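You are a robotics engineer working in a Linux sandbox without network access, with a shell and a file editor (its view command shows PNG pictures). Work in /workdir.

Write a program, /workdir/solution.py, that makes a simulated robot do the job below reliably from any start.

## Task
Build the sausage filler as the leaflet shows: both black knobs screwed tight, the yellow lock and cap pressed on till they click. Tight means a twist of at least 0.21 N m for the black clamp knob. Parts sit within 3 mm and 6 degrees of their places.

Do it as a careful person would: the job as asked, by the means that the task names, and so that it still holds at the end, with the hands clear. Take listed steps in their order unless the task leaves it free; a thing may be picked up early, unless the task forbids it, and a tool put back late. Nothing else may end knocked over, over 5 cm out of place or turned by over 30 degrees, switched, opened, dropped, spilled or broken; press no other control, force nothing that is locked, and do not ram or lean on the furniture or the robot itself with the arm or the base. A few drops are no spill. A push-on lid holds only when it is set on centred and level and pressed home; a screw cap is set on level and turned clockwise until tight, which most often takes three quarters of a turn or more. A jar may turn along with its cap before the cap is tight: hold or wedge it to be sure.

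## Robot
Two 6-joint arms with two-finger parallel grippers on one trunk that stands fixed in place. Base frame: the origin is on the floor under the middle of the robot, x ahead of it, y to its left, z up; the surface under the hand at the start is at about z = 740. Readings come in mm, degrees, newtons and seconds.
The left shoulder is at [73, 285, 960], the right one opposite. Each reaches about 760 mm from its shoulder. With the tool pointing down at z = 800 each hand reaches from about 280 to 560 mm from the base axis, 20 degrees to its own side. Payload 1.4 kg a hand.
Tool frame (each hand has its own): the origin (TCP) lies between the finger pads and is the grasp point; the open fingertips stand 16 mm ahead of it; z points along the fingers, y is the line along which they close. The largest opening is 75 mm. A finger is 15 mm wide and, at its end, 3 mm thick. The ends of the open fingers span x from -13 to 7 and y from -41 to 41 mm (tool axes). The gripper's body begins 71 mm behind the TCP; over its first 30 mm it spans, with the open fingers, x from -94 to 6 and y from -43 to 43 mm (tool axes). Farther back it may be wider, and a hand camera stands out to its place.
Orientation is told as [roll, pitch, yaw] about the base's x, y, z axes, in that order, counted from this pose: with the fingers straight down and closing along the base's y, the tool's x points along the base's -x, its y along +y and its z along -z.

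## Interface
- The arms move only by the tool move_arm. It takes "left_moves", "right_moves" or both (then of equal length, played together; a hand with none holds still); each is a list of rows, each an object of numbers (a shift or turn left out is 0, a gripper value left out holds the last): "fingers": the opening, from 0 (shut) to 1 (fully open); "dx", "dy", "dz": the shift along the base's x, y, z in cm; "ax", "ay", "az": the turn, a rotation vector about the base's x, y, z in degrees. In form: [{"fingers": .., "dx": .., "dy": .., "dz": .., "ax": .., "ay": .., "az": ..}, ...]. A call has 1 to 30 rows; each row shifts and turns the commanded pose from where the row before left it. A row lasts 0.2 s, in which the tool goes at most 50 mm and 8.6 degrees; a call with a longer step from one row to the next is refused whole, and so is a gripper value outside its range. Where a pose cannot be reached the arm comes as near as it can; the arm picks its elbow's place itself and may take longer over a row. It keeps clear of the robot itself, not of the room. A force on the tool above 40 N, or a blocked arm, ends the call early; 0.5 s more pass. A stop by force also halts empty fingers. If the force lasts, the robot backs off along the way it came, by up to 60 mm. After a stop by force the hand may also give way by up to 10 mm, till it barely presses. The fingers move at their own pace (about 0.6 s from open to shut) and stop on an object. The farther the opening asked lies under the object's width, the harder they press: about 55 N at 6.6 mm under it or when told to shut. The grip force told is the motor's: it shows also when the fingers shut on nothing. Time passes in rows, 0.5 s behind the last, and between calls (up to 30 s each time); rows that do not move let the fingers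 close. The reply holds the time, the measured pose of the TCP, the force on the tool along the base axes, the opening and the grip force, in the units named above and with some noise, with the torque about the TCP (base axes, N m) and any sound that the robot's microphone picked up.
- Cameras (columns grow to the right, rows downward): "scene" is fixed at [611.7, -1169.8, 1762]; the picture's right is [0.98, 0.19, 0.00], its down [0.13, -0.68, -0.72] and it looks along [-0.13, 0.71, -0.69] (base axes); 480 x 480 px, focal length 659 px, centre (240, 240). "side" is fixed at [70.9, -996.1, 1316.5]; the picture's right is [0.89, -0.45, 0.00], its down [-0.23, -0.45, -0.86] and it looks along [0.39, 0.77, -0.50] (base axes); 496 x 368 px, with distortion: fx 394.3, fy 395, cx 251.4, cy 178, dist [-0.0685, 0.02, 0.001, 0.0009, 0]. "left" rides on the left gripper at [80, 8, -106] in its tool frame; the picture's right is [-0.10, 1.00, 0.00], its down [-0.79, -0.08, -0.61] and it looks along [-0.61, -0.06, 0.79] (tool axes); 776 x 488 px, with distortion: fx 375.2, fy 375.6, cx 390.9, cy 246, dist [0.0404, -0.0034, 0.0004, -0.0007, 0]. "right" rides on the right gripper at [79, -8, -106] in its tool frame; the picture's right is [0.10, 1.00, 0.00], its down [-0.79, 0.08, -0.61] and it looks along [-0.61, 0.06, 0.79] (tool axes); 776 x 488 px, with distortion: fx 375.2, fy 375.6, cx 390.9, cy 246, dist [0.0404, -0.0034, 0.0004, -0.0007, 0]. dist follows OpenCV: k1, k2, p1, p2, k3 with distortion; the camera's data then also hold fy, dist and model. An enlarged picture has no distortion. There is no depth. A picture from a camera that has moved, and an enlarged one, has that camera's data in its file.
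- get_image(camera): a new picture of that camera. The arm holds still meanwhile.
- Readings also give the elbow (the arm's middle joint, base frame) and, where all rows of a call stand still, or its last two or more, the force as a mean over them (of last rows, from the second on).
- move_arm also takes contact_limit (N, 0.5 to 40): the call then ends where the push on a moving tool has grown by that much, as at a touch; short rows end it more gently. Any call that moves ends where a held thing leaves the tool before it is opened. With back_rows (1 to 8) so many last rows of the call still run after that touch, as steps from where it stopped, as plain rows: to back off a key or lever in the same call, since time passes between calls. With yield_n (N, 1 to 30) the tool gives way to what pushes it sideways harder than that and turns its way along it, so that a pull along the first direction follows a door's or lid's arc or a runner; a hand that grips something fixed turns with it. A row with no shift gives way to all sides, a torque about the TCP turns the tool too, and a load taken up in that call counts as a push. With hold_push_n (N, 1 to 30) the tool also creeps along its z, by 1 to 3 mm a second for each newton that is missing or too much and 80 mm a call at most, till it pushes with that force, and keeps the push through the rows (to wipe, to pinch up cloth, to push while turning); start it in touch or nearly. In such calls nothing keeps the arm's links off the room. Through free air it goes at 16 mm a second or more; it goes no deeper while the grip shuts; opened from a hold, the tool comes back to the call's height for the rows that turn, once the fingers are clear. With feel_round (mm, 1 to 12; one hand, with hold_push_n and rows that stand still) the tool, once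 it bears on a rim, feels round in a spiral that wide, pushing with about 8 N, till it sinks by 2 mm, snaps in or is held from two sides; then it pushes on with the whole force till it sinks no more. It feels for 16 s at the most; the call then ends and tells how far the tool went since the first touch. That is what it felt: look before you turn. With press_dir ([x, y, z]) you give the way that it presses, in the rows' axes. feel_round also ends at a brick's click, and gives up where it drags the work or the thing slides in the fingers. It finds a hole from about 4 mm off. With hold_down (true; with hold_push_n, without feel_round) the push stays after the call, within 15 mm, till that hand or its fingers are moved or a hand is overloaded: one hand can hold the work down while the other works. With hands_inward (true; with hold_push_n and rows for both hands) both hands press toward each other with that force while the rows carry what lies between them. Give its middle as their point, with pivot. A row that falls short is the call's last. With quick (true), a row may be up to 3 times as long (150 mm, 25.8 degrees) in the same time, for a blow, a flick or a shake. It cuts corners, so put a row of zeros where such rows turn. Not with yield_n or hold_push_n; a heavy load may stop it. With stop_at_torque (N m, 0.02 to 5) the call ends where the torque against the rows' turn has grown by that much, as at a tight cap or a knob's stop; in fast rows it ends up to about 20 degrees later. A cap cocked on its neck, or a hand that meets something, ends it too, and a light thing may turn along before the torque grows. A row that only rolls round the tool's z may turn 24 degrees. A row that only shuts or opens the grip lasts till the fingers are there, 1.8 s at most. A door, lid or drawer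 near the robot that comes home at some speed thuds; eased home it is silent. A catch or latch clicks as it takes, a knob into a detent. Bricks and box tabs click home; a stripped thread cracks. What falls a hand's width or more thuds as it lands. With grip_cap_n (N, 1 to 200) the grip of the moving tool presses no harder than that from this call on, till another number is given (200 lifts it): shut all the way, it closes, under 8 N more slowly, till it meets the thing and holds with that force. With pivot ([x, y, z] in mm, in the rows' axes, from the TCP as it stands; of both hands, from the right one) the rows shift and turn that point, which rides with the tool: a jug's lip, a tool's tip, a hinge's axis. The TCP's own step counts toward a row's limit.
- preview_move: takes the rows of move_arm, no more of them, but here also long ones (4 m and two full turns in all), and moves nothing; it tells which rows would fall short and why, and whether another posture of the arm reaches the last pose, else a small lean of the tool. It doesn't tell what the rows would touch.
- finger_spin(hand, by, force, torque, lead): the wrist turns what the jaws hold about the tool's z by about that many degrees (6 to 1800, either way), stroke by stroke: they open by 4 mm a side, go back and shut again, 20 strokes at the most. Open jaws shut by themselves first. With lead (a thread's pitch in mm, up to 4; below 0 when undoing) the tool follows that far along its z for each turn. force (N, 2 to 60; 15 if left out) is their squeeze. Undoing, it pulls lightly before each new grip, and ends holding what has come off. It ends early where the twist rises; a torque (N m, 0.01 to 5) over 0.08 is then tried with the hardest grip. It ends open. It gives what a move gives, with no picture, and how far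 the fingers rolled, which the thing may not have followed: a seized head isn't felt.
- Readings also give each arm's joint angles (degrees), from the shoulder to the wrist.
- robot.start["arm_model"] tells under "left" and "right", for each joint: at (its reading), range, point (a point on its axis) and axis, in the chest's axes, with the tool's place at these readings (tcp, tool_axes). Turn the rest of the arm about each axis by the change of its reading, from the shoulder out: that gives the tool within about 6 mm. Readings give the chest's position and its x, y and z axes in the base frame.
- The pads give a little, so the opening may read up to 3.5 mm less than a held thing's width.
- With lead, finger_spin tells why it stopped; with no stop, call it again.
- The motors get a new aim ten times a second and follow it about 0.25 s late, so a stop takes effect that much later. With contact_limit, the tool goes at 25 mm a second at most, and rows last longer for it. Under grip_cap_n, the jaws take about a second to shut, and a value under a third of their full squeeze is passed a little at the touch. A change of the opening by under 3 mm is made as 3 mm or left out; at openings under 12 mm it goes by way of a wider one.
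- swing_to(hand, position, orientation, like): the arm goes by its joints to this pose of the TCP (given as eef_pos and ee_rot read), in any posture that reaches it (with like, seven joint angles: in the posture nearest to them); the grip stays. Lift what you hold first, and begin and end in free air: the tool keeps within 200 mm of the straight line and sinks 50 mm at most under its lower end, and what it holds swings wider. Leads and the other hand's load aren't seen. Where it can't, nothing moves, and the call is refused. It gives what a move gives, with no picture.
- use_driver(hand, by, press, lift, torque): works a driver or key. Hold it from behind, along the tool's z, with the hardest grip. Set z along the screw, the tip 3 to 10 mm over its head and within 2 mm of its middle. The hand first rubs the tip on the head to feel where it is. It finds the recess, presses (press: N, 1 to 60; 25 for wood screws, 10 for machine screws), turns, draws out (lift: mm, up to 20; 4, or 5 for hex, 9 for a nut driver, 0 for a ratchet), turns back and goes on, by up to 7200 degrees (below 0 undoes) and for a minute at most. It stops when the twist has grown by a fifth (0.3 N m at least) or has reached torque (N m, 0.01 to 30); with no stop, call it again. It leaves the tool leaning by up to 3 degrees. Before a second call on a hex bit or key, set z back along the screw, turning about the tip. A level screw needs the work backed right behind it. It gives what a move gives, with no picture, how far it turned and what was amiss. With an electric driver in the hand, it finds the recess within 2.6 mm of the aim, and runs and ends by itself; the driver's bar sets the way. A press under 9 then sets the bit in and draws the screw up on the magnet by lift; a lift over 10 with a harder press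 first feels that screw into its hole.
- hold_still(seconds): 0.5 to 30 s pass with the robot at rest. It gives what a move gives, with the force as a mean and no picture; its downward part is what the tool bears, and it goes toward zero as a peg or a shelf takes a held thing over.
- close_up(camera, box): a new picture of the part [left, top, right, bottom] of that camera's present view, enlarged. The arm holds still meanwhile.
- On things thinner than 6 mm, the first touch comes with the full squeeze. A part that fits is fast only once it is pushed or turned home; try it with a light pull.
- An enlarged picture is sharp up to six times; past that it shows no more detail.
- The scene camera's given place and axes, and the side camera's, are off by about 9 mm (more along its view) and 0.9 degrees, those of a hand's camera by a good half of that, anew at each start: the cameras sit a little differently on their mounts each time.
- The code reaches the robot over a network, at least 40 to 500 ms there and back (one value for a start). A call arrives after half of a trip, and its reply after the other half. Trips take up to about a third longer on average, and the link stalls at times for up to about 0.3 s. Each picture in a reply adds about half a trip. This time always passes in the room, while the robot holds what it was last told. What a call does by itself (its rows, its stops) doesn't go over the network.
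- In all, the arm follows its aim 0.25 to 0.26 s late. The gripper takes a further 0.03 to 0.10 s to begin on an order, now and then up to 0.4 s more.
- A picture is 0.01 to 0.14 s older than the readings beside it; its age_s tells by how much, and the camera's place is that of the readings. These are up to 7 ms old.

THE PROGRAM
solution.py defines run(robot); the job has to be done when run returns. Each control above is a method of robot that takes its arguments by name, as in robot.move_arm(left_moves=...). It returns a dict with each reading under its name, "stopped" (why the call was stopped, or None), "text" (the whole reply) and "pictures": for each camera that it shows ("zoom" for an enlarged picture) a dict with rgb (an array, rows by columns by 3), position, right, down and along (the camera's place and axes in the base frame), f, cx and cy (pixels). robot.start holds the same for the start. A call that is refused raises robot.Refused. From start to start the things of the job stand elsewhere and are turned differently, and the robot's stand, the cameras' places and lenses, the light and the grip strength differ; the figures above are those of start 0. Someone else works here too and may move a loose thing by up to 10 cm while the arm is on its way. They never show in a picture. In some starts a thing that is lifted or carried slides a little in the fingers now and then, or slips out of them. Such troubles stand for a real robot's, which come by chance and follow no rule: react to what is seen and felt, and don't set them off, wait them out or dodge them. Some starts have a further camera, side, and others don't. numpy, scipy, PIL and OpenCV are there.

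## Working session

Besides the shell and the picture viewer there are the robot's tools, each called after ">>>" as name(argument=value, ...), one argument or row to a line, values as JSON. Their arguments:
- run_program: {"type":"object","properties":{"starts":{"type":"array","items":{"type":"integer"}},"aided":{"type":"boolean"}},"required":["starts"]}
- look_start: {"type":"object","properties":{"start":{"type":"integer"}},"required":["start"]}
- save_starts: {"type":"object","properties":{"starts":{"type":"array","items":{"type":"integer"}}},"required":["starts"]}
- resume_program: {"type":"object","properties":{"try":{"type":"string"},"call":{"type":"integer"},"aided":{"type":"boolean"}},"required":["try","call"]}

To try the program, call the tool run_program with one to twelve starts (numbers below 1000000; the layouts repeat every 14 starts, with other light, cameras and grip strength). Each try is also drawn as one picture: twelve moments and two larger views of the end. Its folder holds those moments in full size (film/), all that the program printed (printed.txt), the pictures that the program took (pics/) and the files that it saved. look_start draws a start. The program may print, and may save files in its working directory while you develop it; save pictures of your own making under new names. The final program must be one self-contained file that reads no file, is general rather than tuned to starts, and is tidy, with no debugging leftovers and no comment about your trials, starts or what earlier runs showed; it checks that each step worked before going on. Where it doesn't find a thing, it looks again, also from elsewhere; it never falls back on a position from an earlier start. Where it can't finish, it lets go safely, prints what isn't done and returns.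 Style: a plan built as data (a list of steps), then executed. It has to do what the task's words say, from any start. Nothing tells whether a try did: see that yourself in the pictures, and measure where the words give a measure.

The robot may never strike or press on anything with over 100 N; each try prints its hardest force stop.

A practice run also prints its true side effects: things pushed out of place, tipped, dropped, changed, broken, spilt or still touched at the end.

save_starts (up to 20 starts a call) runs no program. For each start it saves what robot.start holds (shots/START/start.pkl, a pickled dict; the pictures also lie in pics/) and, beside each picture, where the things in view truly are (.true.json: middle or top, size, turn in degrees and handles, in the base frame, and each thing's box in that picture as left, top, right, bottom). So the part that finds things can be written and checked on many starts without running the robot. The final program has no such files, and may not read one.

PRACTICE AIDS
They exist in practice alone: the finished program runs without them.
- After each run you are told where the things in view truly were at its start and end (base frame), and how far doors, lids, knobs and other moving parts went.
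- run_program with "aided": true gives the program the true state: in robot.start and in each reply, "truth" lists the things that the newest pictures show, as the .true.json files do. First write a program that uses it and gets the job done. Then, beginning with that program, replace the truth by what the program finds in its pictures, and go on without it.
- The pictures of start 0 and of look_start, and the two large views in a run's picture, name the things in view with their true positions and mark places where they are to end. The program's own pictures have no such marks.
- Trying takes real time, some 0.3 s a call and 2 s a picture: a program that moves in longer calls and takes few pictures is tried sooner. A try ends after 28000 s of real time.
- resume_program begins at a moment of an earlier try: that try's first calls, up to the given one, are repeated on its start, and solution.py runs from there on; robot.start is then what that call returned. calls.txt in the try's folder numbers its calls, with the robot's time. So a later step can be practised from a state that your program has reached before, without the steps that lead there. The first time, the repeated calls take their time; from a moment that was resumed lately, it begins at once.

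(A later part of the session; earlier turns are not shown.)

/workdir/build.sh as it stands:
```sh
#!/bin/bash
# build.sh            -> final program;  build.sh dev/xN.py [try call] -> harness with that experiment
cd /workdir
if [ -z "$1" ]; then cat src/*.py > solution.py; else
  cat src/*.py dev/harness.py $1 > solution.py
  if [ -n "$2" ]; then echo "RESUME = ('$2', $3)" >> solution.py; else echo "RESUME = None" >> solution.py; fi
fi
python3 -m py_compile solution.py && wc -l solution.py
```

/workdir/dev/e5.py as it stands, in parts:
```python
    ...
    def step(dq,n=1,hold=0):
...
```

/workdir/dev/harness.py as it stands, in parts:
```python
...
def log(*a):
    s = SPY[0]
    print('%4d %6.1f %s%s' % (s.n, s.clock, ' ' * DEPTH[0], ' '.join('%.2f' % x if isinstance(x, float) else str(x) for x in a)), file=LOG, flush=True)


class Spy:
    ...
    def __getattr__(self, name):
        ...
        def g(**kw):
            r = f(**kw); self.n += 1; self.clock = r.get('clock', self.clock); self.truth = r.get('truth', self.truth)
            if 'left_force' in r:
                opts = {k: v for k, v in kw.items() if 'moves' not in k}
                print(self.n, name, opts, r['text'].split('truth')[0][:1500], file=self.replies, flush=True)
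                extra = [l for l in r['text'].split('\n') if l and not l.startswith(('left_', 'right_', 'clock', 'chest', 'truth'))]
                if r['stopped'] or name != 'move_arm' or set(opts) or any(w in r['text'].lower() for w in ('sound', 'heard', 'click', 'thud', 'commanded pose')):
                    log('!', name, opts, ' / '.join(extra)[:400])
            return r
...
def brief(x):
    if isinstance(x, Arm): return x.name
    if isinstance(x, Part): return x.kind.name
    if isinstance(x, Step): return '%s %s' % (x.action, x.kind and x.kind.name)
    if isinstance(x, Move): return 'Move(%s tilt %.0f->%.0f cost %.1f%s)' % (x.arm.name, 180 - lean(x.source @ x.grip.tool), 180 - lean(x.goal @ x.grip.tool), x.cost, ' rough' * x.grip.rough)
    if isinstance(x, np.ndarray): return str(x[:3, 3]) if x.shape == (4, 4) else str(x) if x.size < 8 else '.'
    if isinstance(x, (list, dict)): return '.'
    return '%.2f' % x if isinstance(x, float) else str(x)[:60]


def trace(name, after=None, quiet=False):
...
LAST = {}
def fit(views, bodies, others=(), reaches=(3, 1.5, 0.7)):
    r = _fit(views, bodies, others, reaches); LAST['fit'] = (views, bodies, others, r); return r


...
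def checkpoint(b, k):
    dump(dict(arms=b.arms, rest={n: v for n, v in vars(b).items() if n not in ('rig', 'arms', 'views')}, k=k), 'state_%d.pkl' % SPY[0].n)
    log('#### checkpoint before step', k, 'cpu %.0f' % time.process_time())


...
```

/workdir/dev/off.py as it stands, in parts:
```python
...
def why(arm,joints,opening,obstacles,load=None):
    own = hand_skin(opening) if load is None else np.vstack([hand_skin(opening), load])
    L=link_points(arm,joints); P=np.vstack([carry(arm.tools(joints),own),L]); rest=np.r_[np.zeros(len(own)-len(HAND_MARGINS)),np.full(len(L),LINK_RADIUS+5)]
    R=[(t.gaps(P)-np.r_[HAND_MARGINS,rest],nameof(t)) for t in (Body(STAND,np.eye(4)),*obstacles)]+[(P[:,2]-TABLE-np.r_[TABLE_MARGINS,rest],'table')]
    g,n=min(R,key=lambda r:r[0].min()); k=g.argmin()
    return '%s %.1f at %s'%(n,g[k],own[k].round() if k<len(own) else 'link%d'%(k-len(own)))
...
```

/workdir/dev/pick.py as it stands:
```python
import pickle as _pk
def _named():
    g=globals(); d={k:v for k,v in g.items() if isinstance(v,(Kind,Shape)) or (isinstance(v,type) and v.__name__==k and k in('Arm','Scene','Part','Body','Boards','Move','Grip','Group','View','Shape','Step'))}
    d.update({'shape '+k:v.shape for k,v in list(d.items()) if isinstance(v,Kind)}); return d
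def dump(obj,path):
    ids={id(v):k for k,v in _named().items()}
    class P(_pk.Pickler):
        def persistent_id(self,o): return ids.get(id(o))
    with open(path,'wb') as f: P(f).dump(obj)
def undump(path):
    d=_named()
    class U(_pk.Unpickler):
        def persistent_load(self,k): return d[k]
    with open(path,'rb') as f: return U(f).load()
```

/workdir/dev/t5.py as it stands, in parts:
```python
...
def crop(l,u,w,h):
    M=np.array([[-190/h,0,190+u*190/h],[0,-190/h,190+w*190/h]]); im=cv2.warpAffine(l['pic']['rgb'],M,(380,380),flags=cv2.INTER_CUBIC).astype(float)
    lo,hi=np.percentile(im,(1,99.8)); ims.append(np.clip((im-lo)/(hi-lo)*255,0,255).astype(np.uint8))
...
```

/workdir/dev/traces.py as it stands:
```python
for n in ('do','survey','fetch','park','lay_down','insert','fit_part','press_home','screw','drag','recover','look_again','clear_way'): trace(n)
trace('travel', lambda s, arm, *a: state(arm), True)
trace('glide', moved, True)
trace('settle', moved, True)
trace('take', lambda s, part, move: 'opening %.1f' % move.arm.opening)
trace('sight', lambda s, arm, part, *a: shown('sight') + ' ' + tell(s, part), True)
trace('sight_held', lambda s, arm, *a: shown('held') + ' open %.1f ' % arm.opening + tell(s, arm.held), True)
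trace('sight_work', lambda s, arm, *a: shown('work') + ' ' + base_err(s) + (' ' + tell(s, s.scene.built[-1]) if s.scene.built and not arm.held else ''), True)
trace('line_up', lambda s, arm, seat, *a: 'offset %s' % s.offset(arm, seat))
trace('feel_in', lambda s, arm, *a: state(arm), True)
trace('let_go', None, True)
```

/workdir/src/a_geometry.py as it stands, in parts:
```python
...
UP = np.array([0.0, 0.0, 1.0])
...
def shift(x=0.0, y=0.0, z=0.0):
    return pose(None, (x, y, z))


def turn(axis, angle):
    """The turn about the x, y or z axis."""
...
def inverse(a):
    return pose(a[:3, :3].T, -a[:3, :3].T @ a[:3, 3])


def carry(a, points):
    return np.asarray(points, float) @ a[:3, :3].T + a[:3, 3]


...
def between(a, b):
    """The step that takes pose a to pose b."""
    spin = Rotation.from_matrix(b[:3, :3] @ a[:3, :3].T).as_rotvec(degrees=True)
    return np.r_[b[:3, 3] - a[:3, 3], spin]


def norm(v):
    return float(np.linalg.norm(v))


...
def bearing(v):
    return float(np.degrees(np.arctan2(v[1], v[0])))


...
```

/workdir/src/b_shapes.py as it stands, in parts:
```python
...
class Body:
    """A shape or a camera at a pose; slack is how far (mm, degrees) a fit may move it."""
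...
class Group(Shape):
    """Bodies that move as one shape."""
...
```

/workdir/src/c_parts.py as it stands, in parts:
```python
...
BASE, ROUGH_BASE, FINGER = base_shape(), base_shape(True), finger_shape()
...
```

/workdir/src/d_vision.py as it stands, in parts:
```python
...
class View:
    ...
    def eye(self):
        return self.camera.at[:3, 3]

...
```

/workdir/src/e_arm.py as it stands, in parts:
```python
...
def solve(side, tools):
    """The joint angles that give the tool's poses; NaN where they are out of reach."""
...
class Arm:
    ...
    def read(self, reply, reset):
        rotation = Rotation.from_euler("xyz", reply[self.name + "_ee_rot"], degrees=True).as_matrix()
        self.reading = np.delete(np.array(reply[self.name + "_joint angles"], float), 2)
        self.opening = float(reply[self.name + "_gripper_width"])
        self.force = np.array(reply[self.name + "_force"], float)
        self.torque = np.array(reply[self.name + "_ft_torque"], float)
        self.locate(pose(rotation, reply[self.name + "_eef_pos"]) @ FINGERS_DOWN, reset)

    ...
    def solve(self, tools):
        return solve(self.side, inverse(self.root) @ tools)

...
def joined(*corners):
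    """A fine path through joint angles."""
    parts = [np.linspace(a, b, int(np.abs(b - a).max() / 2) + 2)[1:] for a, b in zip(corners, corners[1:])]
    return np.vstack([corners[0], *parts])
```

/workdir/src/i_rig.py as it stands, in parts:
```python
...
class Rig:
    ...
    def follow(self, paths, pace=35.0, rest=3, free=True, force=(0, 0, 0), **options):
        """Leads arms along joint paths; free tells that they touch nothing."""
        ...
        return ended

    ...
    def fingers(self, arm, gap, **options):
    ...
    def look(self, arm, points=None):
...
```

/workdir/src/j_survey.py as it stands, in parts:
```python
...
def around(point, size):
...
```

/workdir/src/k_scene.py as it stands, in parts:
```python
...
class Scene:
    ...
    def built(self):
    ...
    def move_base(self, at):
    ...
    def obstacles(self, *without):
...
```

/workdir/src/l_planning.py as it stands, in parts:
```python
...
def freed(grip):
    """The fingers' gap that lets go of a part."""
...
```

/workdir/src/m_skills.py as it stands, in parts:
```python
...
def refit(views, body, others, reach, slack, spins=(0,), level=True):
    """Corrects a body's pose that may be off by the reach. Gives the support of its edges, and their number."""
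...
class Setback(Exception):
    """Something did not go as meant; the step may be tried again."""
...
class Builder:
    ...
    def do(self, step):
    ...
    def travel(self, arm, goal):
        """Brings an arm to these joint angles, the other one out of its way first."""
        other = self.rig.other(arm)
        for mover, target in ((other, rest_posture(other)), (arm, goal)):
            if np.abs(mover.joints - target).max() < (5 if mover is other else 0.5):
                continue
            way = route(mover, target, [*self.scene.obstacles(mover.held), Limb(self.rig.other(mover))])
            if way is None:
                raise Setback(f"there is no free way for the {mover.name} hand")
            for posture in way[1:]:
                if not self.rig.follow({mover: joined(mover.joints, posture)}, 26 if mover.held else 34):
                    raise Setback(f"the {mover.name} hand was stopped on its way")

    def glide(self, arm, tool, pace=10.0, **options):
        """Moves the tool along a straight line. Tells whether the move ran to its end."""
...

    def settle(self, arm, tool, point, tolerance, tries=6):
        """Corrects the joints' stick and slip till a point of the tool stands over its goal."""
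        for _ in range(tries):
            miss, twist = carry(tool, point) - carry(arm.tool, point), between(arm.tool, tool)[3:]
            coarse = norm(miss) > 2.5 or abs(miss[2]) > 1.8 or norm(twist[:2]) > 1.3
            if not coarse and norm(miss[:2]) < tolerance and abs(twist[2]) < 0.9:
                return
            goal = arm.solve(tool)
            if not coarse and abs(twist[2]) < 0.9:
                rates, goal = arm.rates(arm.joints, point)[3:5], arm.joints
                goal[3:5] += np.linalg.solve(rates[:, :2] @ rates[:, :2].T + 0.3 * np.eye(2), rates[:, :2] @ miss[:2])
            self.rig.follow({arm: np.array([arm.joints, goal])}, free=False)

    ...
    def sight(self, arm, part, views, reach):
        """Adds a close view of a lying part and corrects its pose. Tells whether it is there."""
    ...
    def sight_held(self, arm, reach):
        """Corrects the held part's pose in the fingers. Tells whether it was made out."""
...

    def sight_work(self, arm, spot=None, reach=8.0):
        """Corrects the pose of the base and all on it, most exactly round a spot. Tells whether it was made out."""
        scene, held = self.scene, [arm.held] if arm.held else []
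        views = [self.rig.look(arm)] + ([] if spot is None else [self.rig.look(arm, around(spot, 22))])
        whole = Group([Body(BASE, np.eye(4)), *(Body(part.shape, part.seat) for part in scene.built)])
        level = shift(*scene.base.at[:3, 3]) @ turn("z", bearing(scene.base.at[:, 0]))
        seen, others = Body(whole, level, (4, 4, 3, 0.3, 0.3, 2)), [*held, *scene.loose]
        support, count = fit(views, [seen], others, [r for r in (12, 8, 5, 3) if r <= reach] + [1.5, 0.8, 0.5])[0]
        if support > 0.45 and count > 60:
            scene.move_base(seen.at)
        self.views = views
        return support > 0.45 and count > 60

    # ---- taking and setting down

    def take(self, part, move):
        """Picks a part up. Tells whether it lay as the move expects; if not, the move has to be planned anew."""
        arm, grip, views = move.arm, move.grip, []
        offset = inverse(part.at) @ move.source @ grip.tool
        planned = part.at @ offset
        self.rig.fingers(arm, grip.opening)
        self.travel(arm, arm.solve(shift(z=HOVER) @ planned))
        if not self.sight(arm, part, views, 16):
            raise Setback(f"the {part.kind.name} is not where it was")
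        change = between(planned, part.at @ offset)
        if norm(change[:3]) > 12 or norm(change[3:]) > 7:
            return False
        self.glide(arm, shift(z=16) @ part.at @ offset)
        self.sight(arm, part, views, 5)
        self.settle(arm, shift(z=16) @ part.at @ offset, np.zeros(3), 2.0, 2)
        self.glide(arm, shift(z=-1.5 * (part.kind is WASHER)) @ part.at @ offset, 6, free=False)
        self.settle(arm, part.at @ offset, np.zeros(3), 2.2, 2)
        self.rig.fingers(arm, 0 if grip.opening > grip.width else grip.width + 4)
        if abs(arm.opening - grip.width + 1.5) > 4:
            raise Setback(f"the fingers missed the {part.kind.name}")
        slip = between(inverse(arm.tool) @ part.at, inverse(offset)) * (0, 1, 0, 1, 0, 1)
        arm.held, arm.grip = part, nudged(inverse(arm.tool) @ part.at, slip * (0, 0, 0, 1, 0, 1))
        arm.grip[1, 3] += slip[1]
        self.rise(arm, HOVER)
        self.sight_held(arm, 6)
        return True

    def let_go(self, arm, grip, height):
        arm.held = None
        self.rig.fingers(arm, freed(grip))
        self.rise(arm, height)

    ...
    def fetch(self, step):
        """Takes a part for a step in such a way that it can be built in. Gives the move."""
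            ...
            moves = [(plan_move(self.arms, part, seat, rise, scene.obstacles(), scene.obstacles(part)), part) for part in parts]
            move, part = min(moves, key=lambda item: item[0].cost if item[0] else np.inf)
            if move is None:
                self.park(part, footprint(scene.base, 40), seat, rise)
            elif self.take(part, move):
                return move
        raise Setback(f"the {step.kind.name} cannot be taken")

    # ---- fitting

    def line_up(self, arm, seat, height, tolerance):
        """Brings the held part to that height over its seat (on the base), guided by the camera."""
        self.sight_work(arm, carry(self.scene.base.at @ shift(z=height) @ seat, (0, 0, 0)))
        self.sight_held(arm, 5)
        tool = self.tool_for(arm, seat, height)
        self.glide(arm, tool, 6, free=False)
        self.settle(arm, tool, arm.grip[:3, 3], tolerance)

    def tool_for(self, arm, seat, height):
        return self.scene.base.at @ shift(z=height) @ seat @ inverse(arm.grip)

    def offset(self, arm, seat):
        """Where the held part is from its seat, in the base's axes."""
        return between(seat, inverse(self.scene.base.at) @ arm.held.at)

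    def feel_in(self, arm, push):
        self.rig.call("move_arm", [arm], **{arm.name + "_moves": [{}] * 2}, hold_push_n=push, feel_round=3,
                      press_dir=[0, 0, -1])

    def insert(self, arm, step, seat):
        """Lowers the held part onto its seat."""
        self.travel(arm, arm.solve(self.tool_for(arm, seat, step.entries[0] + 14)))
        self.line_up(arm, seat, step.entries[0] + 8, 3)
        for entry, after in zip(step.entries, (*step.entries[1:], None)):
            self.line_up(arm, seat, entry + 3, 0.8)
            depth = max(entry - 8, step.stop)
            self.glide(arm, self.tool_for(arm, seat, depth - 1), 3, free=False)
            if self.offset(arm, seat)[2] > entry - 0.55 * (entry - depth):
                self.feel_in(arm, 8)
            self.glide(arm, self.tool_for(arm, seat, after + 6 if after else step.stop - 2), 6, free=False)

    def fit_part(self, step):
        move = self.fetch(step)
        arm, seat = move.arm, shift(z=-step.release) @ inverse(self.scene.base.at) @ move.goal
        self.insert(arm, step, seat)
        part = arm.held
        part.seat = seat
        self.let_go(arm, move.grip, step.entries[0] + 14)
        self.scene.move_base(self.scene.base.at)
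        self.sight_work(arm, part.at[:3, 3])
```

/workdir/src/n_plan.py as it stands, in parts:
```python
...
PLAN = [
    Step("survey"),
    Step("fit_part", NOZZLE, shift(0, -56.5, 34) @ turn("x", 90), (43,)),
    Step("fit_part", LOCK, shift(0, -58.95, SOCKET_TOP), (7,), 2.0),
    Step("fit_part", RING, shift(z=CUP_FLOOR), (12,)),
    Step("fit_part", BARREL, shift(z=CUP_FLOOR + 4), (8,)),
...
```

```bash
cd /workdir && export OMP_NUM_THREADS=1 OPENBLAS_NUM_THREADS=1 && ls runs/018_start7/film; cat > dev/frames.py <<'E'
import sys,glob
from PIL import Image
# frames.py run cx cy half idx...
run=sys.argv[1]; cx,cy,h=map(int,sys.argv[2:5]); F=sorted(glob.glob(f'/workdir/runs/{run}/film/*')); I=list(map(int,sys.argv[5:]))
W=Image.new('RGB',(700*min(2,len(I)),700*((len(I)+1)//2)))
for k,n in enumerate(I):
    i=Image.open(F[n]).convert('RGB').crop((cx-h,cy-h,cx+h,cy+h)).resize((700,700),Image.LANCZOS).point(lambda v:int(255*(v/255)**0.7)); W.paste(i,((k%2)*700,(k//2)*700))
W.save('/tmp/m.png')
E
python3 dev/frames.py 018_start7 320 170 110 9 10; cat > /tmp/a.py <<'E'
exec(open('dev/off.py').read()); exec(open('dev/pick.py').read())
D=undump('runs/018_start7/state_96.pkl'); arms=D['arms']; S=D['rest']['scene']
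noz=S.built[0]
for q in ([38.3,56.2,55.3,48.7,73.6,-37.5],[38.,58,57,45,71,-36]):
    print(why(arms[0],np.array(q),18,S.obstacles(noz)))
E
python3 /tmp/a.py; for n in 69 73 74 75 76 79 83 89; do grep -A16 "^$n " runs/018_start7/replies.txt | grep -E "left_(eef|force|ft|joint)|clock" | tr '\n' ' '; echo; done
```

```text
00_0s.png
01_12s.png
02_28s.png
03_41s.png
04_59s.png
05_72s.png
06_93s.png
07_106s.png
08_145s.png
09_161s.png
10_179s.png
11_207s.png
BASE 25.5 at [ 1. 12. 16.]
BASE 13.5 at [-11.  13.  10.]
69 move_arm {} clock: 161.9 left_eef_pos: [451.8, -50.5, 842.4] left_force: [9.3, -5.1, -0.4] left_ft_torque: [0.11, 0.08, 0.06] left_joint angles: [38.2, 55.6, 0.0, 54.4, 52.8, 69.9, -35.9] 
73 move_arm {} clock: 165.1 left_eef_pos: [452.6, -50.2, 834.2] left_force: [2.0, -1.8, 1.7] left_ft_torque: [0.13, 0.05, 0.05] left_joint angles: [37.8, 55.8, 0.0, 56.2, 50.7, 68.7, -36.1] 
74 move_arm {} clock: 166.1 left_eef_pos: [450.5, -48.9, 831.6] left_force: [1.9, -1.9, 1.6] left_ft_torque: [0.03, -0.05, -0.05] left_joint angles: [37.8, 55.8, 0.0, 56.7, 50.6, 68.6, -35.9] 
75 move_arm {} clock: 167.1 left_eef_pos: [451.6, -49.9, 833.4] left_force: [-6.3, 4.8, -1.1] left_ft_torque: [0.06, -0.05, 0.01] left_joint angles: [37.7, 55.9, 0.0, 56.2, 50.9, 68.5, -35.8] 
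76 move_arm {} clock: 168.0 left_eef_pos: [451.5, -49.6, 834.3] left_force: [8.1, -6.6, 0.2] left_ft_torque: [0.06, -0.04, -0.01] left_joint angles: [37.7, 55.7, 0.0, 56.3, 50.9, 68.4, -35.9] 
79 move_arm {} clock: 170.9 left_eef_pos: [452.0, -49.0, 834.1] left_force: [1.9, -2.0, -1.6] left_ft_torque: [-0.07, -0.04, -0.04] left_joint angles: [37.7, 55.7, 0.0, 56.3, 50.9, 68.6, -35.8] 
83 move_arm {} clock: 173.4 left_eef_pos: [454.6, -51.0, 834.5] left_force: [-10.5, 6.3, -0.3] left_ft_torque: [-0.06, 0.05, -0.06] left_joint angles: [37.7, 56.2, 0.0, 55.3, 51.0, 68.7, -35.8] 
89 move_arm {} clock: 179.3 left_eef_pos: [454.8, -51.1, 831.5] left_force: [-5.5, 3.6, 1.1] left_ft_torque: [0.0, -0.11, -0.08] left_joint angles: [37.6, 56.7, 0.0, 55.0, 51.0, 68.5, -35.8] 
```

View /tmp/m.png

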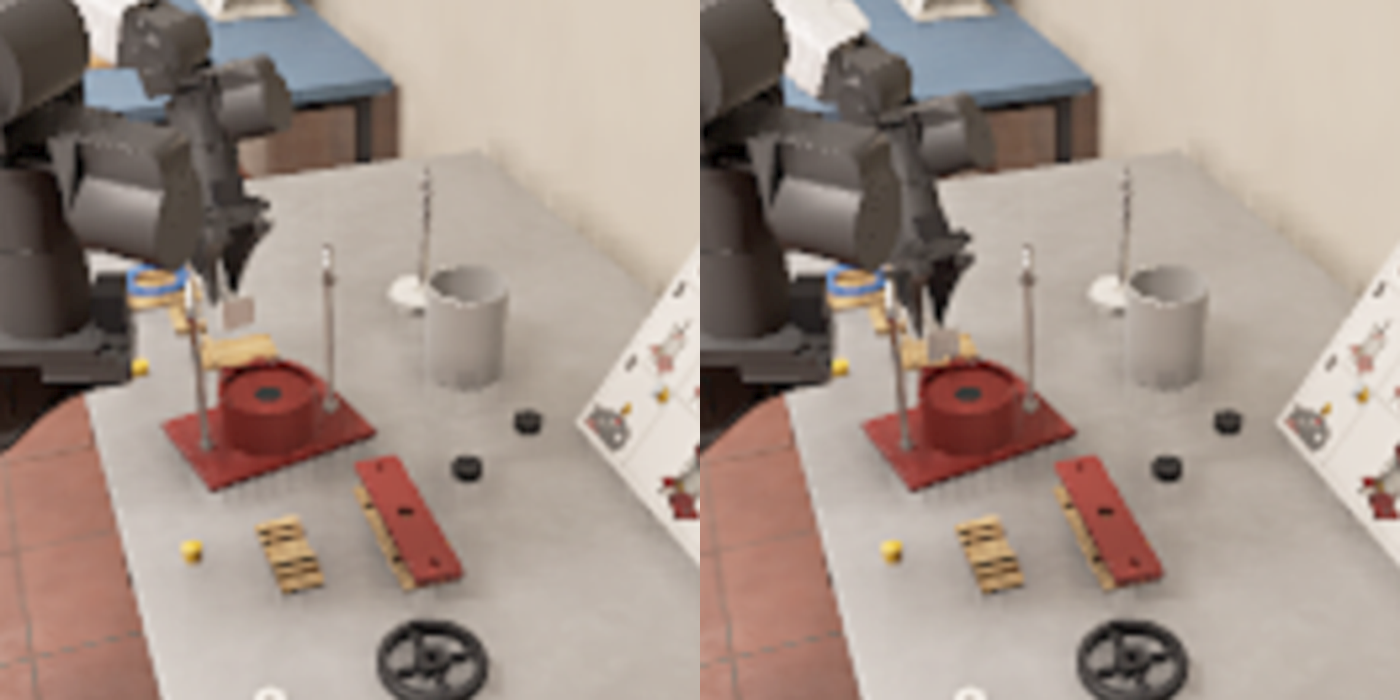

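```bash
cd /workdir && python3 - <<'E'
p='src/m_skills.py'; s=open(p).read()
a=s.index("    def sight_work("); b=s.index("    # ---- taking and setting down")
s=s[:a]+'''    def sight_work(self, arm, spot=None, reach=12.0):
        """Corrects the pose of the base and all on it, most exactly round a spot. Tells whether it was made out."""
        scene, others = self.scene, [*filter(None, [arm.held]), *self.scene.loose]
        whole = Group([Body(BASE, np.eye(4)), *(Body(part.shape, part.seat) for part in scene.built)])
        seen = Body(whole, shift(*scene.base.at[:3, 3]) @ turn("z", bearing(scene.base.at[:, 0])))
        views = [self.rig.look(arm)]
        support, count = refit(views, seen, others, reach, (4, 4, 4, 0.3, 0.3, 1.5), level=False)
        if spot is not None:
            views.append(self.rig.look(arm, around(carry(seen.at, spot), 22)))
            seen.slack = (2, 2, 2, 0.2, 0.2, 0.5)
            support, count = fit(views, [seen], others, (1.5, 0.8, 0.5))[0]
        if support > 0.55 and count > 60:
            scene.move_base(seen.at)
        return support > 0.55 and count > 60

'''+s[b:]
a=s.index("    # ---- fitting")
s=s[:a]+'''    # ---- fitting

    def line_up(self, arm, seat, height, tolerance):
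        """Brings the held part to that height over its seat (on the base), guided by the camera."""
        self.sight_work(arm, carry(shift(z=height) @ seat, (0, 0, 0)))
        self.sight_held(arm, 5)
        self.settle(arm, self.tool_for(arm, seat, height), arm.grip[:3, 3], tolerance)

    def tool_for(self, arm, seat, height):
        return self.scene.base.at @ shift(z=height) @ seat @ inverse(arm.grip)

    def offset(self, arm, seat):
        """Where the held part is from its seat, in the base's axes."""
        return between(seat, inverse(self.scene.base.at) @ arm.held.at)

    def engage(self, arm, seat, entry, depth):
        """Sets the held part into an opening that begins at the entry's height; tries anew where it lands on the rim."""
        for _ in range(10):
            self.line_up(arm, seat, entry + 2.5, 0.7)
            self.glide(arm, self.tool_for(arm, seat, depth), 2, free=False, force=-3 * UP)
            offset = self.offset(arm, seat)
            if offset[2] < max(entry - 3.5, depth + 1.5) and norm(offset[:2]) < 2.5:
                return
            self.glide(arm, self.tool_for(arm, seat, entry + 4), 3, free=False)
        raise Setback(f"the {arm.held.kind.name} does not go in")

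    def lower(self, arm, seat, height):
        """Slides the engaged part down to that height."""
        for push in (2, 5, 9):
            aside = self.scene.base.at[:3, :2] @ self.offset(arm, seat)[:2]
            self.glide(arm, shift(*aside / 2) @ self.tool_for(arm, seat, height), 5, free=False, force=-push * UP)
            if self.offset(arm, seat)[2] < height + 2:
                return

    def insert(self, arm, step, seat):
        """Lowers the held part onto its seat."""
        self.travel(arm, arm.solve(self.tool_for(arm, seat, step.entries[0] + 14)))
        self.line_up(arm, seat, step.entries[0] + 8, 2)
        for entry, after in zip(step.entries, (*step.entries[1:], None)):
            self.engage(arm, seat, entry, max(entry - 7, step.stop))
            self.lower(arm, seat, after + 5 if after else step.stop)

    def fit_part(self, step):
        move = self.fetch(step)
        arm, seat = move.arm, shift(z=-step.release) @ inverse(self.scene.base.at) @ move.goal
        self.insert(arm, step, seat)
        self.sight_work(arm, seat[:3, 3], 5)
        self.sight_held(arm, 5)
        part = arm.held
        self.let_go(arm, move.grip, step.entries[0] + 14)
        self.sight_work(arm)
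        part.at = self.scene.base.at @ seat
        self.sight(arm, part, [], 6)
        part.seat = seat
'''
s=s.replace('''            self.rig.follow({arm: np.array([arm.joints, goal])}, free=False)''','''            self.rig.follow({arm: np.array([arm.joints, goal])}, 5)''')
s=s.replace('''        arm.held = None
        self.rig.fingers(arm, freed(grip))''','''        arm.held = None
        self.glide(arm, arm.tool, free=False)
        self.rig.fingers(arm, freed(grip))''')
s=s.replace("self.settle(arm, part.at @ offset, np.zeros(3), 2.2, 2)\n","self.settle(arm, part.at @ offset, np.zeros(3), 2.2, 2, False)\n")
s=s.replace("def settle(self, arm, tool, point, tolerance, tries=6):","def settle(self, arm, tool, point, tolerance, tries=6, free=True):").replace("goal])}, 5)","goal])}, 5, free=free)")
s=s.replace('''            for posture in way[1:]:
                if not self.rig.follow({mover: joined(mover.joints, posture)}, 26 if mover.held else 34):
                    raise Setback(f"the {mover.name} hand was stopped on its way")''','''            if not self.rig.follow({mover: joined(*way)}, 26 if mover.held else 34):
                raise Setback(f"the {mover.name} hand was stopped on its way")''')
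open(p,'w').write(s)
E
cat >> dev/traces.py <<'E'
trace('engage', lambda s, arm, seat, *a: 'offset %s' % s.offset(arm, seat))
trace('lower', lambda s, arm, seat, *a: 'offset %s' % s.offset(arm, seat))
E
python3 - <<'E'
p='/workdir/dev/harness.py'; s=open(p).read()
s=s.replace("    if isinstance(x, (list, dict)): return '.'","    if isinstance(x, (list, dict, Grip)): return '.'")
s=s.replace("if l and not l.startswith(('left_', 'right_', 'clock', 'chest', 'truth'))]","if l and not l.startswith(('left_', 'right_', 'clock', 'chest', 'truth')) and 'joints allow' not in l]")
s=s.replace("if r['stopped'] or name != 'move_arm' or set(opts) or any(w in r['text'].lower() for w in ('sound', 'heard', 'click', 'thud', 'commanded pose')):","if r['stopped'] or name != 'move_arm' or set(opts) or extra:")
open(p,'w').write(s)
E
cat > dev/x1.py <<'E'
def experiment(b, first):
    for k in range(first, 9):
        LAST['k'] = k
        try: b.do(PLAN[k])
        except Setback as e:
            log('SKIP', e); print('skip', k, e)
            if any(a.held for a in b.arms): raise
        checkpoint(b, k + 1)
E
./build.sh dev/x1.py
```

```text
2174 solution.py
```

>>> run_program(
  starts=[3,7,11],
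  aided=true,
)

```text
start 3: the program ran to its end; ended at 261 s after 103 calls; force stops 0; side effects: wf piston is still touched; picture: runs/019_start3/film.png
truly, at the start (base frame, mm): sausage filler base middle [385.0, -169.0, 841.0], turned -104.0 degrees; filling nozzle middle [314.0, 267.0, 753.0], turned -23.0 degrees; blue sealing ring middle [416.0, 243.0, 756.0], turned -92.0 degrees; filler barrel middle [506.0, 56.0, 795.0], turned -116.0 degrees; piston middle [601.0, -206.0, 829.0], turned -39.0 degrees; red bridge middle [531.0, -411.0, 761.0], turned -95.0 degrees; nylon washer middle [261.0, -321.0, 742.0], turned -47.0 degrees; nylon washer middle [352.0, -494.0, 742.0], turned -95.0 degrees; hand wheel middle [475.0, -564.0, 747.0], turned 86.0 degrees; yellow nozzle lock middle [644.0, 170.0, 746.0], turned -9.0 degrees; black clamp knob middle [257.0, -181.0, 748.0], turned -107.0 degrees; black clamp knob middle [636.0, -338.0, 748.0], turned -21.0 degrees; yellow spindle cap middle [355.0, -419.0, 748.0], turned 120.0 degrees; lock rest middle [340.0, 110.0, 746.0], turned -90.0 degrees; nozzle rest middle [380.0, 20.0, 748.0], turned -90.0 degrees; washer rest middle [340.0, -340.0, 747.0], turned -90.0 degrees
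truly, at the end (base frame, mm): sausage filler base middle [385.0, -169.0, 841.0], turned -104.0 degrees; filling nozzle middle [314.0, 267.0, 753.0], turned -23.0 degrees; blue sealing ring middle [427.0, 237.0, 756.0], turned -79.0 degrees; filler barrel middle [569.0, -20.0, 795.0], turned -116.0 degrees; piston middle [387.0, -179.0, 985.0], turned -104.0 degrees; red bridge middle [531.0, -411.0, 761.0], turned -95.0 degrees; nylon washer middle [261.0, -321.0, 742.0], turned -47.0 degrees; nylon washer middle [352.0, -494.0, 742.0], turned -95.0 degrees; hand wheel middle [475.0, -564.0, 747.0], turned 86.0 degrees; yellow nozzle lock middle [644.0, 170.0, 746.0], turned -9.0 degrees; black clamp knob middle [257.0, -181.0, 748.0], turned -107.0 degrees; black clamp knob middle [636.0, -338.0, 748.0], turned -21.0 degrees; yellow spindle cap middle [355.0, -419.0, 748.0], turned 120.0 degrees; washer rest middle [340.0, -340.0, 747.0], turned -90.0 degrees; nozzle rest middle [380.0, 20.0, 748.0], turned -90.0 degrees; bridge rest middle [531.0, -411.0, 748.0], turned -95.0 degrees
skip 1 the nozzle cannot be moved
skip 2 the yellow lock cannot be moved
skip 3 the fingers missed the blue ring
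skip 4 the barrel is not where it was
skip 5 the right hand cannot reach there
CRASH Setback('the right hand cannot reach there')
calls 103 clock 261 cpu 58

start 7: the program ran to its end; ended at 344 s after 168 calls; force stops 0; side effects: none; picture: runs/019_start7/film.png
truly, at the start (base frame, mm): sausage filler base middle [472.0, -152.0, 841.0], turned -169.0 degrees; filling nozzle middle [627.0, 202.0, 753.0], turned -56.0 degrees; blue sealing ring middle [420.0, 210.0, 756.0], turned -90.0 degrees; filler barrel middle [717.0, -98.0, 795.0], turned -141.0 degrees; piston middle [733.0, 66.0, 829.0], turned -169.0 degrees; red bridge middle [552.0, -345.0, 761.0], turned -91.0 degrees; nylon washer middle [378.0, -499.0, 742.0], turned -166.0 degrees; nylon washer middle [598.0, -631.0, 742.0], turned -103.0 degrees; hand wheel middle [512.0, -507.0, 747.0], turned 92.0 degrees; yellow nozzle lock middle [355.0, 19.0, 746.0], turned 3.0 degrees; black clamp knob middle [640.0, -285.0, 748.0], turned -176.0 degrees; black clamp knob middle [732.0, -233.0, 748.0], turned 148.0 degrees; yellow spindle cap middle [357.0, -314.0, 748.0], turned -162.0 degrees; washer rest middle [440.0, -340.0, 747.0], turned -90.0 degrees; lock rest middle [440.0, 110.0, 746.0], turned -90.0 degrees; nozzle rest middle [480.0, 20.0, 748.0], turned -90.0 degrees
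truly, at the end (base frame, mm): sausage filler base middle [472.0, -152.0, 841.0], turned -169.0 degrees; filling nozzle middle [623.0, 214.0, 753.0], turned -44.0 degrees; blue sealing ring middle [420.0, 210.0, 756.0], turned -90.0 degrees; filler barrel middle [717.0, -98.0, 795.0], turned -141.0 degrees; piston middle [733.0, 66.0, 829.0], turned -169.0 degrees; red bridge middle [552.0, -345.0, 761.0], turned -91.0 degrees; nylon washer middle [378.0, -499.0, 742.0], turned -166.0 degrees; nylon washer middle [598.0, -631.0, 742.0], turned -103.0 degrees; hand wheel middle [512.0, -507.0, 747.0], turned 92.0 degrees; yellow nozzle lock middle [355.0, 19.0, 746.0], turned 3.0 degrees; black clamp knob middle [640.0, -285.0, 748.0], turned -176.0 degrees; black clamp knob middle [732.0, -233.0, 748.0], turned 148.0 degrees; yellow spindle cap middle [357.0, -314.0, 748.0], turned -162.0 degrees; nozzle rest middle [480.0, 20.0, 748.0], turned -90.0 degrees; lock rest middle [440.0, 110.0, 746.0], turned -90.0 degrees; seal board middle [420.0, 210.0, 747.0], turned -90.0 degrees
skip 1 the nozzle does not go in
CRASH Setback('the nozzle does not go in')
calls 168 clock 344 cpu 47

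start 11: the program ran to its end; ended at 548 s after 225 calls; force stops 24, the hardest at 45 N; side effects: none; picture: runs/019_start11/film.png
truly, at the start (base frame, mm): sausage filler base middle [414.0, -232.0, 841.0], turned -88.0 degrees; filling nozzle middle [267.0, -185.0, 753.0], turned 42.0 degrees; blue sealing ring middle [415.0, 120.0, 756.0], turned -56.0 degrees; filler barrel middle [607.0, 8.0, 795.0], turned -25.0 degrees; piston middle [462.0, -57.0, 829.0], turned 9.0 degrees; red bridge middle [426.0, -445.0, 761.0], turned -114.0 degrees; nylon washer middle [534.0, -494.0, 742.0], turned 170.0 degrees; nylon washer middle [251.0, -303.0, 742.0], turned -11.0 degrees; hand wheel middle [494.0, -610.0, 747.0], turned -102.0 degrees; yellow nozzle lock middle [219.0, 112.0, 746.0], turned -56.0 degrees; black clamp knob middle [201.0, -453.0, 748.0], turned -109.0 degrees; black clamp knob middle [600.0, -172.0, 748.0], turned -68.0 degrees; yellow spindle cap middle [344.0, -391.0, 748.0], turned 19.0 degrees; washer rest middle [290.0, -390.0, 747.0], turned -90.0 degrees; nozzle rest middle [330.0, -30.0, 748.0], turned -90.0 degrees; lock rest middle [290.0, 60.0, 746.0], turned -90.0 degrees
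truly, at the end (base frame, mm): sausage filler base middle [402.0, -208.0, 841.0], turned -90.0 degrees; filling nozzle middle [306.0, -207.0, 773.0], turned -90.0 degrees; blue sealing ring middle [417.0, 124.0, 756.0], turned -57.0 degrees; filler barrel middle [607.0, 8.0, 795.0], turned -25.0 degrees; piston middle [462.0, -57.0, 829.0], turned 9.0 degrees; red bridge middle [426.0, -445.0, 761.0], turned -114.0 degrees; nylon washer middle [534.0, -494.0, 742.0], turned 170.0 degrees; nylon washer middle [251.0, -303.0, 742.0], turned -11.0 degrees; hand wheel middle [494.0, -610.0, 747.0], turned -102.0 degrees; yellow nozzle lock middle [219.0, 112.0, 746.0], turned -56.0 degrees; black clamp knob middle [201.0, -453.0, 748.0], turned -109.0 degrees; black clamp knob middle [600.0, -172.0, 748.0], turned -68.0 degrees; yellow spindle cap middle [344.0, -391.0, 748.0], turned 19.0 degrees; washer rest middle [290.0, -390.0, 747.0], turned -90.0 degrees; bridge rest middle [426.0, -445.0, 748.0], turned -114.0 degrees; nozzle rest middle [330.0, -30.0, 748.0], turned -90.0 degrees
skip 2 the yellow lock cannot be moved
skip 3 the blue ring does not go in
CRASH Setback('the blue ring does not go in')
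calls 225 clock 548 cpu 56
```

```bash
cd /workdir && cat > dev/lg.sh <<'E'
#!/bin/bash
# lg.sh run from to [width]
awk -v a=$2 -v b=$3 '$1>=a && $1<=b' /workdir/runs/$1/log.txt | grep -vE '^ *[0-9]+ +[0-9.]+ +(line_up|engage|lower|insert|fetch|fit_part) ' | sed -E 's/ -> None//; s/ +/ /g; s/\[ /[/g; s/ \]/]/g; s/ on base//; s/ free=False//; s/\.0?([] ])/\1/g' | cut -c1-${4:-200}
E
chmod +x dev/lg.sh; dev/lg.sh 019_start11 50 135; echo; dev/lg.sh 019_start7 55 85
```

```text
 55 127.9 #### checkpoint before step 1 cpu 43
 55 127.9 do fit_part nozzle
 55 127.9 take nozzle Move(right tilt 7->0 cost 3.2)
 58 168.2 travel right [32 9.6 139.6 32.6 82.6 -101] q [32 11 139 32 82 -101] F [1 -0 3]
 59 168.2 sight right nozzle  16 -> True sup 0.80/166 err [1.1 -0.1 0.6] est [-54.4 -151.2 13.6] true [-52.1 -150.3 13] tilt 96.9/7 yaw 42.4/42.0
 60 171.7 glide right [271.3 -188.7 777.1] -> True miss [-1.8 1.1 0.8 0.4 -0.1 -0.2] F [1 -1 4]
 61 171.7 sight right nozzle  5 -> True sup 0.76/332 err [1 -0.1 0.1] est [-54.4 -151.3 13.1] true [-52.1 -150.3 13] tilt 97.5/7 yaw 42.4/42.0
 63 176.1 settle right [271.3 -188.8 776.6] [0 0 0] 2.00 2 miss [-0.6 -1.2 -1.1 -0.4 0.1 0.3] F [2 2 -3]
 64 178.8 glide right [271.3 -188.8 760.6] 6 -> True miss [0 0.9 0.4 0.1 0.1 0.1] F [-0 1 4]
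 64 178.8 settle right [271.3 -188.8 760.6] [0 0 0] 2.20 2 False miss [0 0.9 0.4 0.1 0.1 0.1] F [-0 1 4]
 67 183.3 sight_held right 6 -> True sup 0.78/89 open 17.6 err [1.3 -1.4 -0.2] est [-54.1 -150 53.8] true [-53.1 -149.2 54] tilt 97.9/7 yaw 42.3/43.0
 67 183.3 =take -> True opening 17.6
 69 194.4 travel right [12.1 19.2 117.4 45 89.9 9.8] q [12 19 117 45 90 10] F [-5 -0 0]
 71 194.4 sight_work right [0 -56.5 85] -> True sup 0.97/119 base err [0.6 -2.3 -1.2 0.1 0 0.1]
 72 194.4 sight_held right 5 -> True sup 0.74/90 open 17.6 err [-0.5 -2 -0.9] est [-0 -100.2 91.2] true [0.7 -99.1 91] tilt 89.8/1 yaw -88.0/-88.0
 74 200.2 settle right [313.5 -238.3 831.9] [-49.8 -0.4 7.5] 2 miss [0.9 0.4 -0.4 0.2 -0.2 -0.2] F [-6 -0 0]
 74 200.2 =line_up offset [0.2 -1 51.3 -0.2 -0.2 0.2]
 76 200.2 sight_work right [0 -56.5 79.5] -> True sup 0.94/115 base err [0.6 -2.8 -1 0.1 -0 0.1]
 77 200.2 sight_held right 5 -> True sup 0.78/90 open 17.6 err [-0.4 -2.7 -0.7] est [0.1 -102.1 85.4] true [0.6 -101.1 85] tilt 89.7/1 yaw -87.7/-88.0
 80 207.7 settle right [313.5 -238.8 826.4] [-49.8 -0.4 7.5] 0.70 miss [-0.4 0.1 0.7 -0.2 0.4 0.2] F [-1 1 3]
 80 207.7 =line_up offset [0.2 0.4 45.2 0.4 0.2 -0.2]
 81 210.6 glide right [313.5 -238.8 816.9] 2 force=[-0 -0 -3] -> True miss [0.6 -0.3 6 0.2 -0.2 -0.2] F [1 0 3]
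 81 210.6 =engage offset [-0.4 -0.7 29.9 -0.2 -0.2 0.2]
 82 213.9 glide right [313.1 -238.5 780.9] 5 force=[-0 -0 -2] -> True miss [-0 -0.1 -1.2 0 -0 -0.2] F [0 1 7]
 82 213.9 =lower offset [-0.4 -0.3 1.1 -0 -0 0.2]
 84 213.9 sight_work right [0 -56.5 34] 5 -> True sup 0.96/69 base err [0.9 -2.2 -1.6 0.1 0.2 0.1]
 85 213.9 sight_held right 5 -> True sup 0.76/90 open 17.6 err [0 -2.1 -1.3] est [0.3 -102.1 34.9] true [0.6 -101.1 35] tilt 90.3/2 yaw -87.7/-88.0
 86 217.8 glide right [313.4 -238.4 782] -> True miss [0.2 -0.2 0 0 0 -0] F [-2 0 5]
 88 222.4 let_go right  57 
 89 222.4 sight_work right -> True sup 0.90/148 base err [0.1 -2.1 -1.4 0 0.1 0.1]
 90 222.4 sight right nozzle  6 -> True sup 0.76/129 err [-1.8 -1.7 0.6] est [-0.1 -103 34.8] true [0.6 -101.1 33] tilt 90.6/1 yaw -87.9/-88.0
 90 222.4 #### checkpoint before step 2 cpu 46
 90 222.4 do fit_part yellow lock
 90 222.4 park yellow lock  [360.3 -236.2 800.8] 21
 90 222.4 SKIP the yellow lock cannot be moved
 90 222.4 #### checkpoint before step 3 cpu 46
 90 222.4 do fit_part blue ring
 90 222.4 take blue ring Move(right tilt 20->18 cost 2.3)
 92 232 travel right [49.5 68.3 38.9 53.8 90.5 4.7] q [50 69 37 55 91 5] F [-9 -11 0]
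 93 232 sight right blue ring  16 -> True sup 0.69/213 err [3.4 1.5 1.2] est [-355.2 12.6 18.3] true [-351.8 8.3 16] tilt 1.1/0 yaw 0.3/-56.0
 94 235.3 glide right [416.3 119.1 787.4] -> True miss [-2.2 0.7 -2.5 -0.6 0.5 0.2] F [-0 -0 2]
 95 235.3 sight right blue ring  5 -> True sup 0.64/400 err [3 1.2 1.3] est [-354.9 12.2 18.5] true [-351.8 8.3 16] tilt 1.2/0 yaw -1.0/-56.0
 97 239.7 settle right [415.7 119 787.6] [0 0 0] 2.00 2 miss [1.4 -0.3 1.3 -0.1 -0.4 -0.1] F [-2 -3 -1]
 98 242.2 glide right [415.7 119 771.6] 6 -> True miss [-0.3 -0.7 -0.6 0.1 0.1 -0.1] F [-0 -2 3]
 98 242.2 settle right [415.7 119 771.6] [0 0 0] 2.20 2 False miss [-0.3 -0.7 -0.6 0.1 0.1 -0.1] F [-0 -2 3]
 101 246.5 sight_held right 6 -> False sup 0.23/206 open 53.4 err [-2.4 -4.5 29.5] est [-353.4 8.7 46.7] true [-355.7 10.4 16] tilt 0.2/0 yaw -1.4/-57.0
 101 246.5 =take -> True opening 53.4
 103 257.9 travel right [9.3 25 106.9 36.9 74.5 -51.2] q [8 22 105 40 69 -51] F [-2 -6 18]
 105 257.9 sight_work right [0 0 75.1] -> True sup 0.85/366 base err [2.4 -2.6 -1.3 -0.1 -0.1 -0]
 106 257.9 sight_held right 5 -> False sup 0.25/193 open 53.4 err [8.8 -348.5 93] est [-9.6 4.9 110.3] true [-355.7 10.4 16] tilt 5.9/0 yaw 16.8/-57.0
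 109 270.2 ! move_arm {} stops so far: 1, the hardest at 42 N / stopped in row 10 (right hand): the force on the tool passed its limit at 42 N (the readings are from after the stop); the commanded pos
 110 273 ! move_arm {} stops so far: 2, the hardest at 42 N / stopped in row 10 (right hand): the force on the tool passed its limit at 42 N (the readings are from after the stop); the commanded pose 
 111 275.6 ! move_arm {} stops so far: 3, the hardest at 42 N / stopped in row 9 (right hand): the force on the tool passed its limit at 42 N (the readings are from after the stop); the commanded pose
 112 278.2 ! move_arm {} stops so far: 4, the hardest at 42 N / stopped in row 9 (right hand): the force on the tool passed its limit at 42 N (the readings are from after the stop); the commanded pose
 112 278.2 settle right [423.3 -230.4 836.9] [11.8 -0 20.3] 2 miss [-4.2 -5 -30.9 -5.8 1.8 0.2] F [-2 -1 3]
 112 278.2 =line_up offset [-7.1 5.3 50.6 2 5.7 -0.2]
 114 278.2 sight_work right [0 0 69.6] -> True sup 0.86/383 base err [2.1 -0.1 -0.6 0.3 -0.1 0.1]
 115 278.2 sight_held right 5 -> False sup 0.22/194 open 53.4 err [9.7 -351.1 91.1] est [-5.2 6 107.7] true [-355.7 10.4 16] tilt 6.1/0 yaw 16.5/-57.0
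 116 282.8 ! move_arm {} stops so far: 5, the hardest at 42 N / stopped in row 8 (right hand): the force on the tool passed its limit at 42 N (the readings are from after the stop); the commanded pose
 117 285.2 ! move_arm {} stops so far: 6, the hardest at 42 N / stopped in row 8 (right hand): the force on the tool passed its limit at 42 N (the readings are from after the stop); the commanded pose
 118 287.6 ! move_arm {} stops so far: 7, the hardest at 42 N / stopped in row 8 (right hand): the force on the tool passed its limit at 41 N (the readings are from after the stop); the commanded pose
 119 289.9 ! move_arm {} stops so far: 8, the hardest at 42 N / stopped in row 8 (right hand): the force on the tool passed its limit at 40 N (the readings are from after the stop); the commanded pose
 120 292.5 ! move_arm {} stops so far: 9, the hardest at 42 N / stopped in row 9 (right hand): the force on the tool passed its limit at 40 N (the readings are from after the stop); the commanded pose
 121 296 ! move_arm {} stops so far: 9, the hardest at 42 N
 121 296 settle right [422.9 -228.6 832.1] [11.8 -0 20.3] 0.70 miss [-11.1 -43.6 -16.9 -7.9 3.3 -3.6] F [-9 -7 32]
 121 296 =line_up offset [-46.3 14.3 30.8 3.6 7.7 3.6]
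 122 300.4 ! move_arm {} stops so far: 10, the hardest at 42 N / stopped in row 18 (right hand): the arm was blocked (hand on something outside); the commanded pose is now the measured one
 122 300.4 glide right [422.9 -228.6 822.6] 2 force=[-0 -0 -3] -> False miss [-11.7 -42.6 -31.2 -11.1 3 -2.8] F [-2 -10 6]
 123 307.4 ! move_arm {} stops so far: 10, the hardest at 42 N
 124 308.8 ! move_arm {} stops so far: 10, the hardest at 42 N
 124 308.8 glide right [422.9 -228.6 833.6] 3 -> True miss [-8.8 -40 -12.2 -10 2 -2.8] F [-8 -7 36]
 126 308.8 sight_work right [0 0 69.6] -> False sup 0.28/227 base err [4.1 -22 -0.6 0.3 -0.1 1.1]
 127 308.8 sight_held right 5 -> False sup 0.24/195 open 54.2 err [13.8 -312.7 68.2] est [-43.3 11.5 84.6] true [-333.9 5.8 16] tilt 10.5/0 yaw 19.3/-57.0
 128 315.8 ! move_arm {} stops so far: 10, the hardest at 42 N
 129 319.6 ! move_arm {} stops so far: 11, the hardest at 45 N / stopped in row 15 (right hand): the force on the tool passed its limit at 45 N (the readings are from after the stop); the commanded po
 130 322.4 ! move_arm {} stops so far: 12, the hardest at 45 N / stopped in row 10 (right hand): the force on the tool passed its limit at 41 N (the readings are from after the stop); the commanded po
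 131 324.9 ! move_arm {} stops so far: 13, the hardest at 45 N / stopped in row 8 (right hand): the force on the tool passed its limit at 44 N (the readings are from after the stop); the commanded pos
 132 327.5 ! move_arm {} stops so far: 14, the hardest at 45 N / stopped in row 9 (right hand): the force on the tool passed its limit at 42 N (the readings are from after the stop); the commanded pos
 133 330.1 ! move_arm {} stops so far: 15, the hardest at 45 N / stopped in row 9 (right hand): the force on the tool passed its limit at 44 N (the readings are from after the stop); the commanded pos
 133 330.1 settle right [422.9 -228.6 832.1] [11.8 -0 20.3] 0.70 miss [-2.6 6.4 -25.9 -5.7 0.2 1.6] F [0 -0 3]
 133 330.1 =line_up offset [4 2.5 40.2 0.4 5.6 -1.6]
 134 332.5 ! move_arm {} stops so far: 16, the hardest at 45 N / stopped in row 8 (right hand): the force on the tool passed its limit at 42 N (the readings are from after the stop); the commanded pos
 134 332.5 glide right [422.9 -228.6 822.6] 2 force=[-0 -0 -3] -> False miss [-2.5 7.4 -35.9 -5.4 0.2 1.8] F [-1 -0 3]
 135 335.6 ! move_arm {} stops so far: 17, the hardest at 45 N / stopped in row 11 (right hand): the force on the tool passed its limit at 42 N (the readings are from after the stop); the commanded po
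 135 335.6 glide right [422.9 -228.6 833.6] 3 -> False miss [-3.3 12 -25.8 -3.7 0.6 2.2] F [-0 1 2]

 55 119.3 #### checkpoint before step 1 cpu 40
 55 119.3 do fit_part nozzle
 55 119.3 take nozzle Move(left tilt 34->26 cost 5.4)
 57 155.9 travel left [11.9 70.9 37.6 46.6 113.2 41.4] q [12 71 37 47 113 42] F [-15 3 0]
 58 155.9 sight left nozzle  16 -> True sup 0.86/141 err [2.1 6 0.5] est [-223.7 -324.6 13.5] true [-219.7 -322.9 13] tilt 97.9/7 yaw -56.0/-56.0
 59 158.9 glide left [631.5 209.7 779] -> True miss [-0.2 0.9 -1.4 -0 0.2 -0.1] F [-1 -1 2]
 60 158.9 sight left nozzle  5 -> True sup 0.67/291 err [1.7 7.3 -0.2] est [-223.5 -326 12.8] true [-219.7 -322.9 13] tilt 98.4/7 yaw -56.0/-56.0
 62 163.1 settle left [631 210.9 778.4] [0 0 0] 2.00 2 miss [-1.4 -1 -0.2 -0.1 -0 -0.2] F [-4 2 -2]
 63 165.5 glide left [631 210.9 762.4] 6 -> True miss [-1.9 -0.4 -5.8 0.1 0.5 -0.2] F [-1 2 3]
 65 169 settle left [631 210.9 762.4] [0 0 0] 2.20 2 False miss [-1.4 0.5 -4.4 0.2 0.5 0.1] F [2 0 2]
 67 172.7 ! move_arm {} stopped in row 7 (left hand): the held thing left the tool; the commanded pose is now the measured one
 68 172.7 sight_held left 6 -> False sup 0.15/111 open 0 err [6.2 -6.8 32.1] est [-223.6 -323.8 45.1] true [-218.1 -335.5 13] tilt 98.3/7 yaw -55.8/-44.0
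 68 172.7 =take -> True opening 0.0
 70 182.2 travel left [38.3 56.4 54.1 48.5 73 -36.5] q [38 57 54 49 73 -36] F [3 -2 2]
 72 182.2 sight_work left [0 -56.5 85] -> True sup 0.87/544 base err [2.2 1.7 0.5 -0.3 0 0.9]
 73 182.2 sight_held left 5 -> True sup 0.48/130 open 0 err [-165.7 -275 71.5] est [-1.8 -95.5 84.6] true [-218.1 -335.5 13] tilt 93.7/7 yaw -168.2/-44.0
 79 194.8 settle left [456 -58.7 844.7] [-30.3 -1.2 34.4] 2 miss [1.3 -0.4 2.3 -0.3 -0.4 0] F [6 -4 -1]
 79 194.8 =line_up offset [1.3 -0.9 48.4 -0.4 -0.3 -0]
 81 194.8 sight_work left [0 -56.5 79.5] -> True sup 0.87/520 base err [2.3 1.9 0.1 -0.3 0.1 0.9]
 82 194.8 sight_held left 5 -> True sup 0.50/122 open 0 err [-167.5 -271.6 73.5] est [-0.6 -99 86.8] true [-218.1 -335.5 13] tilt 89.4/7 yaw -168.0/-44.0
```

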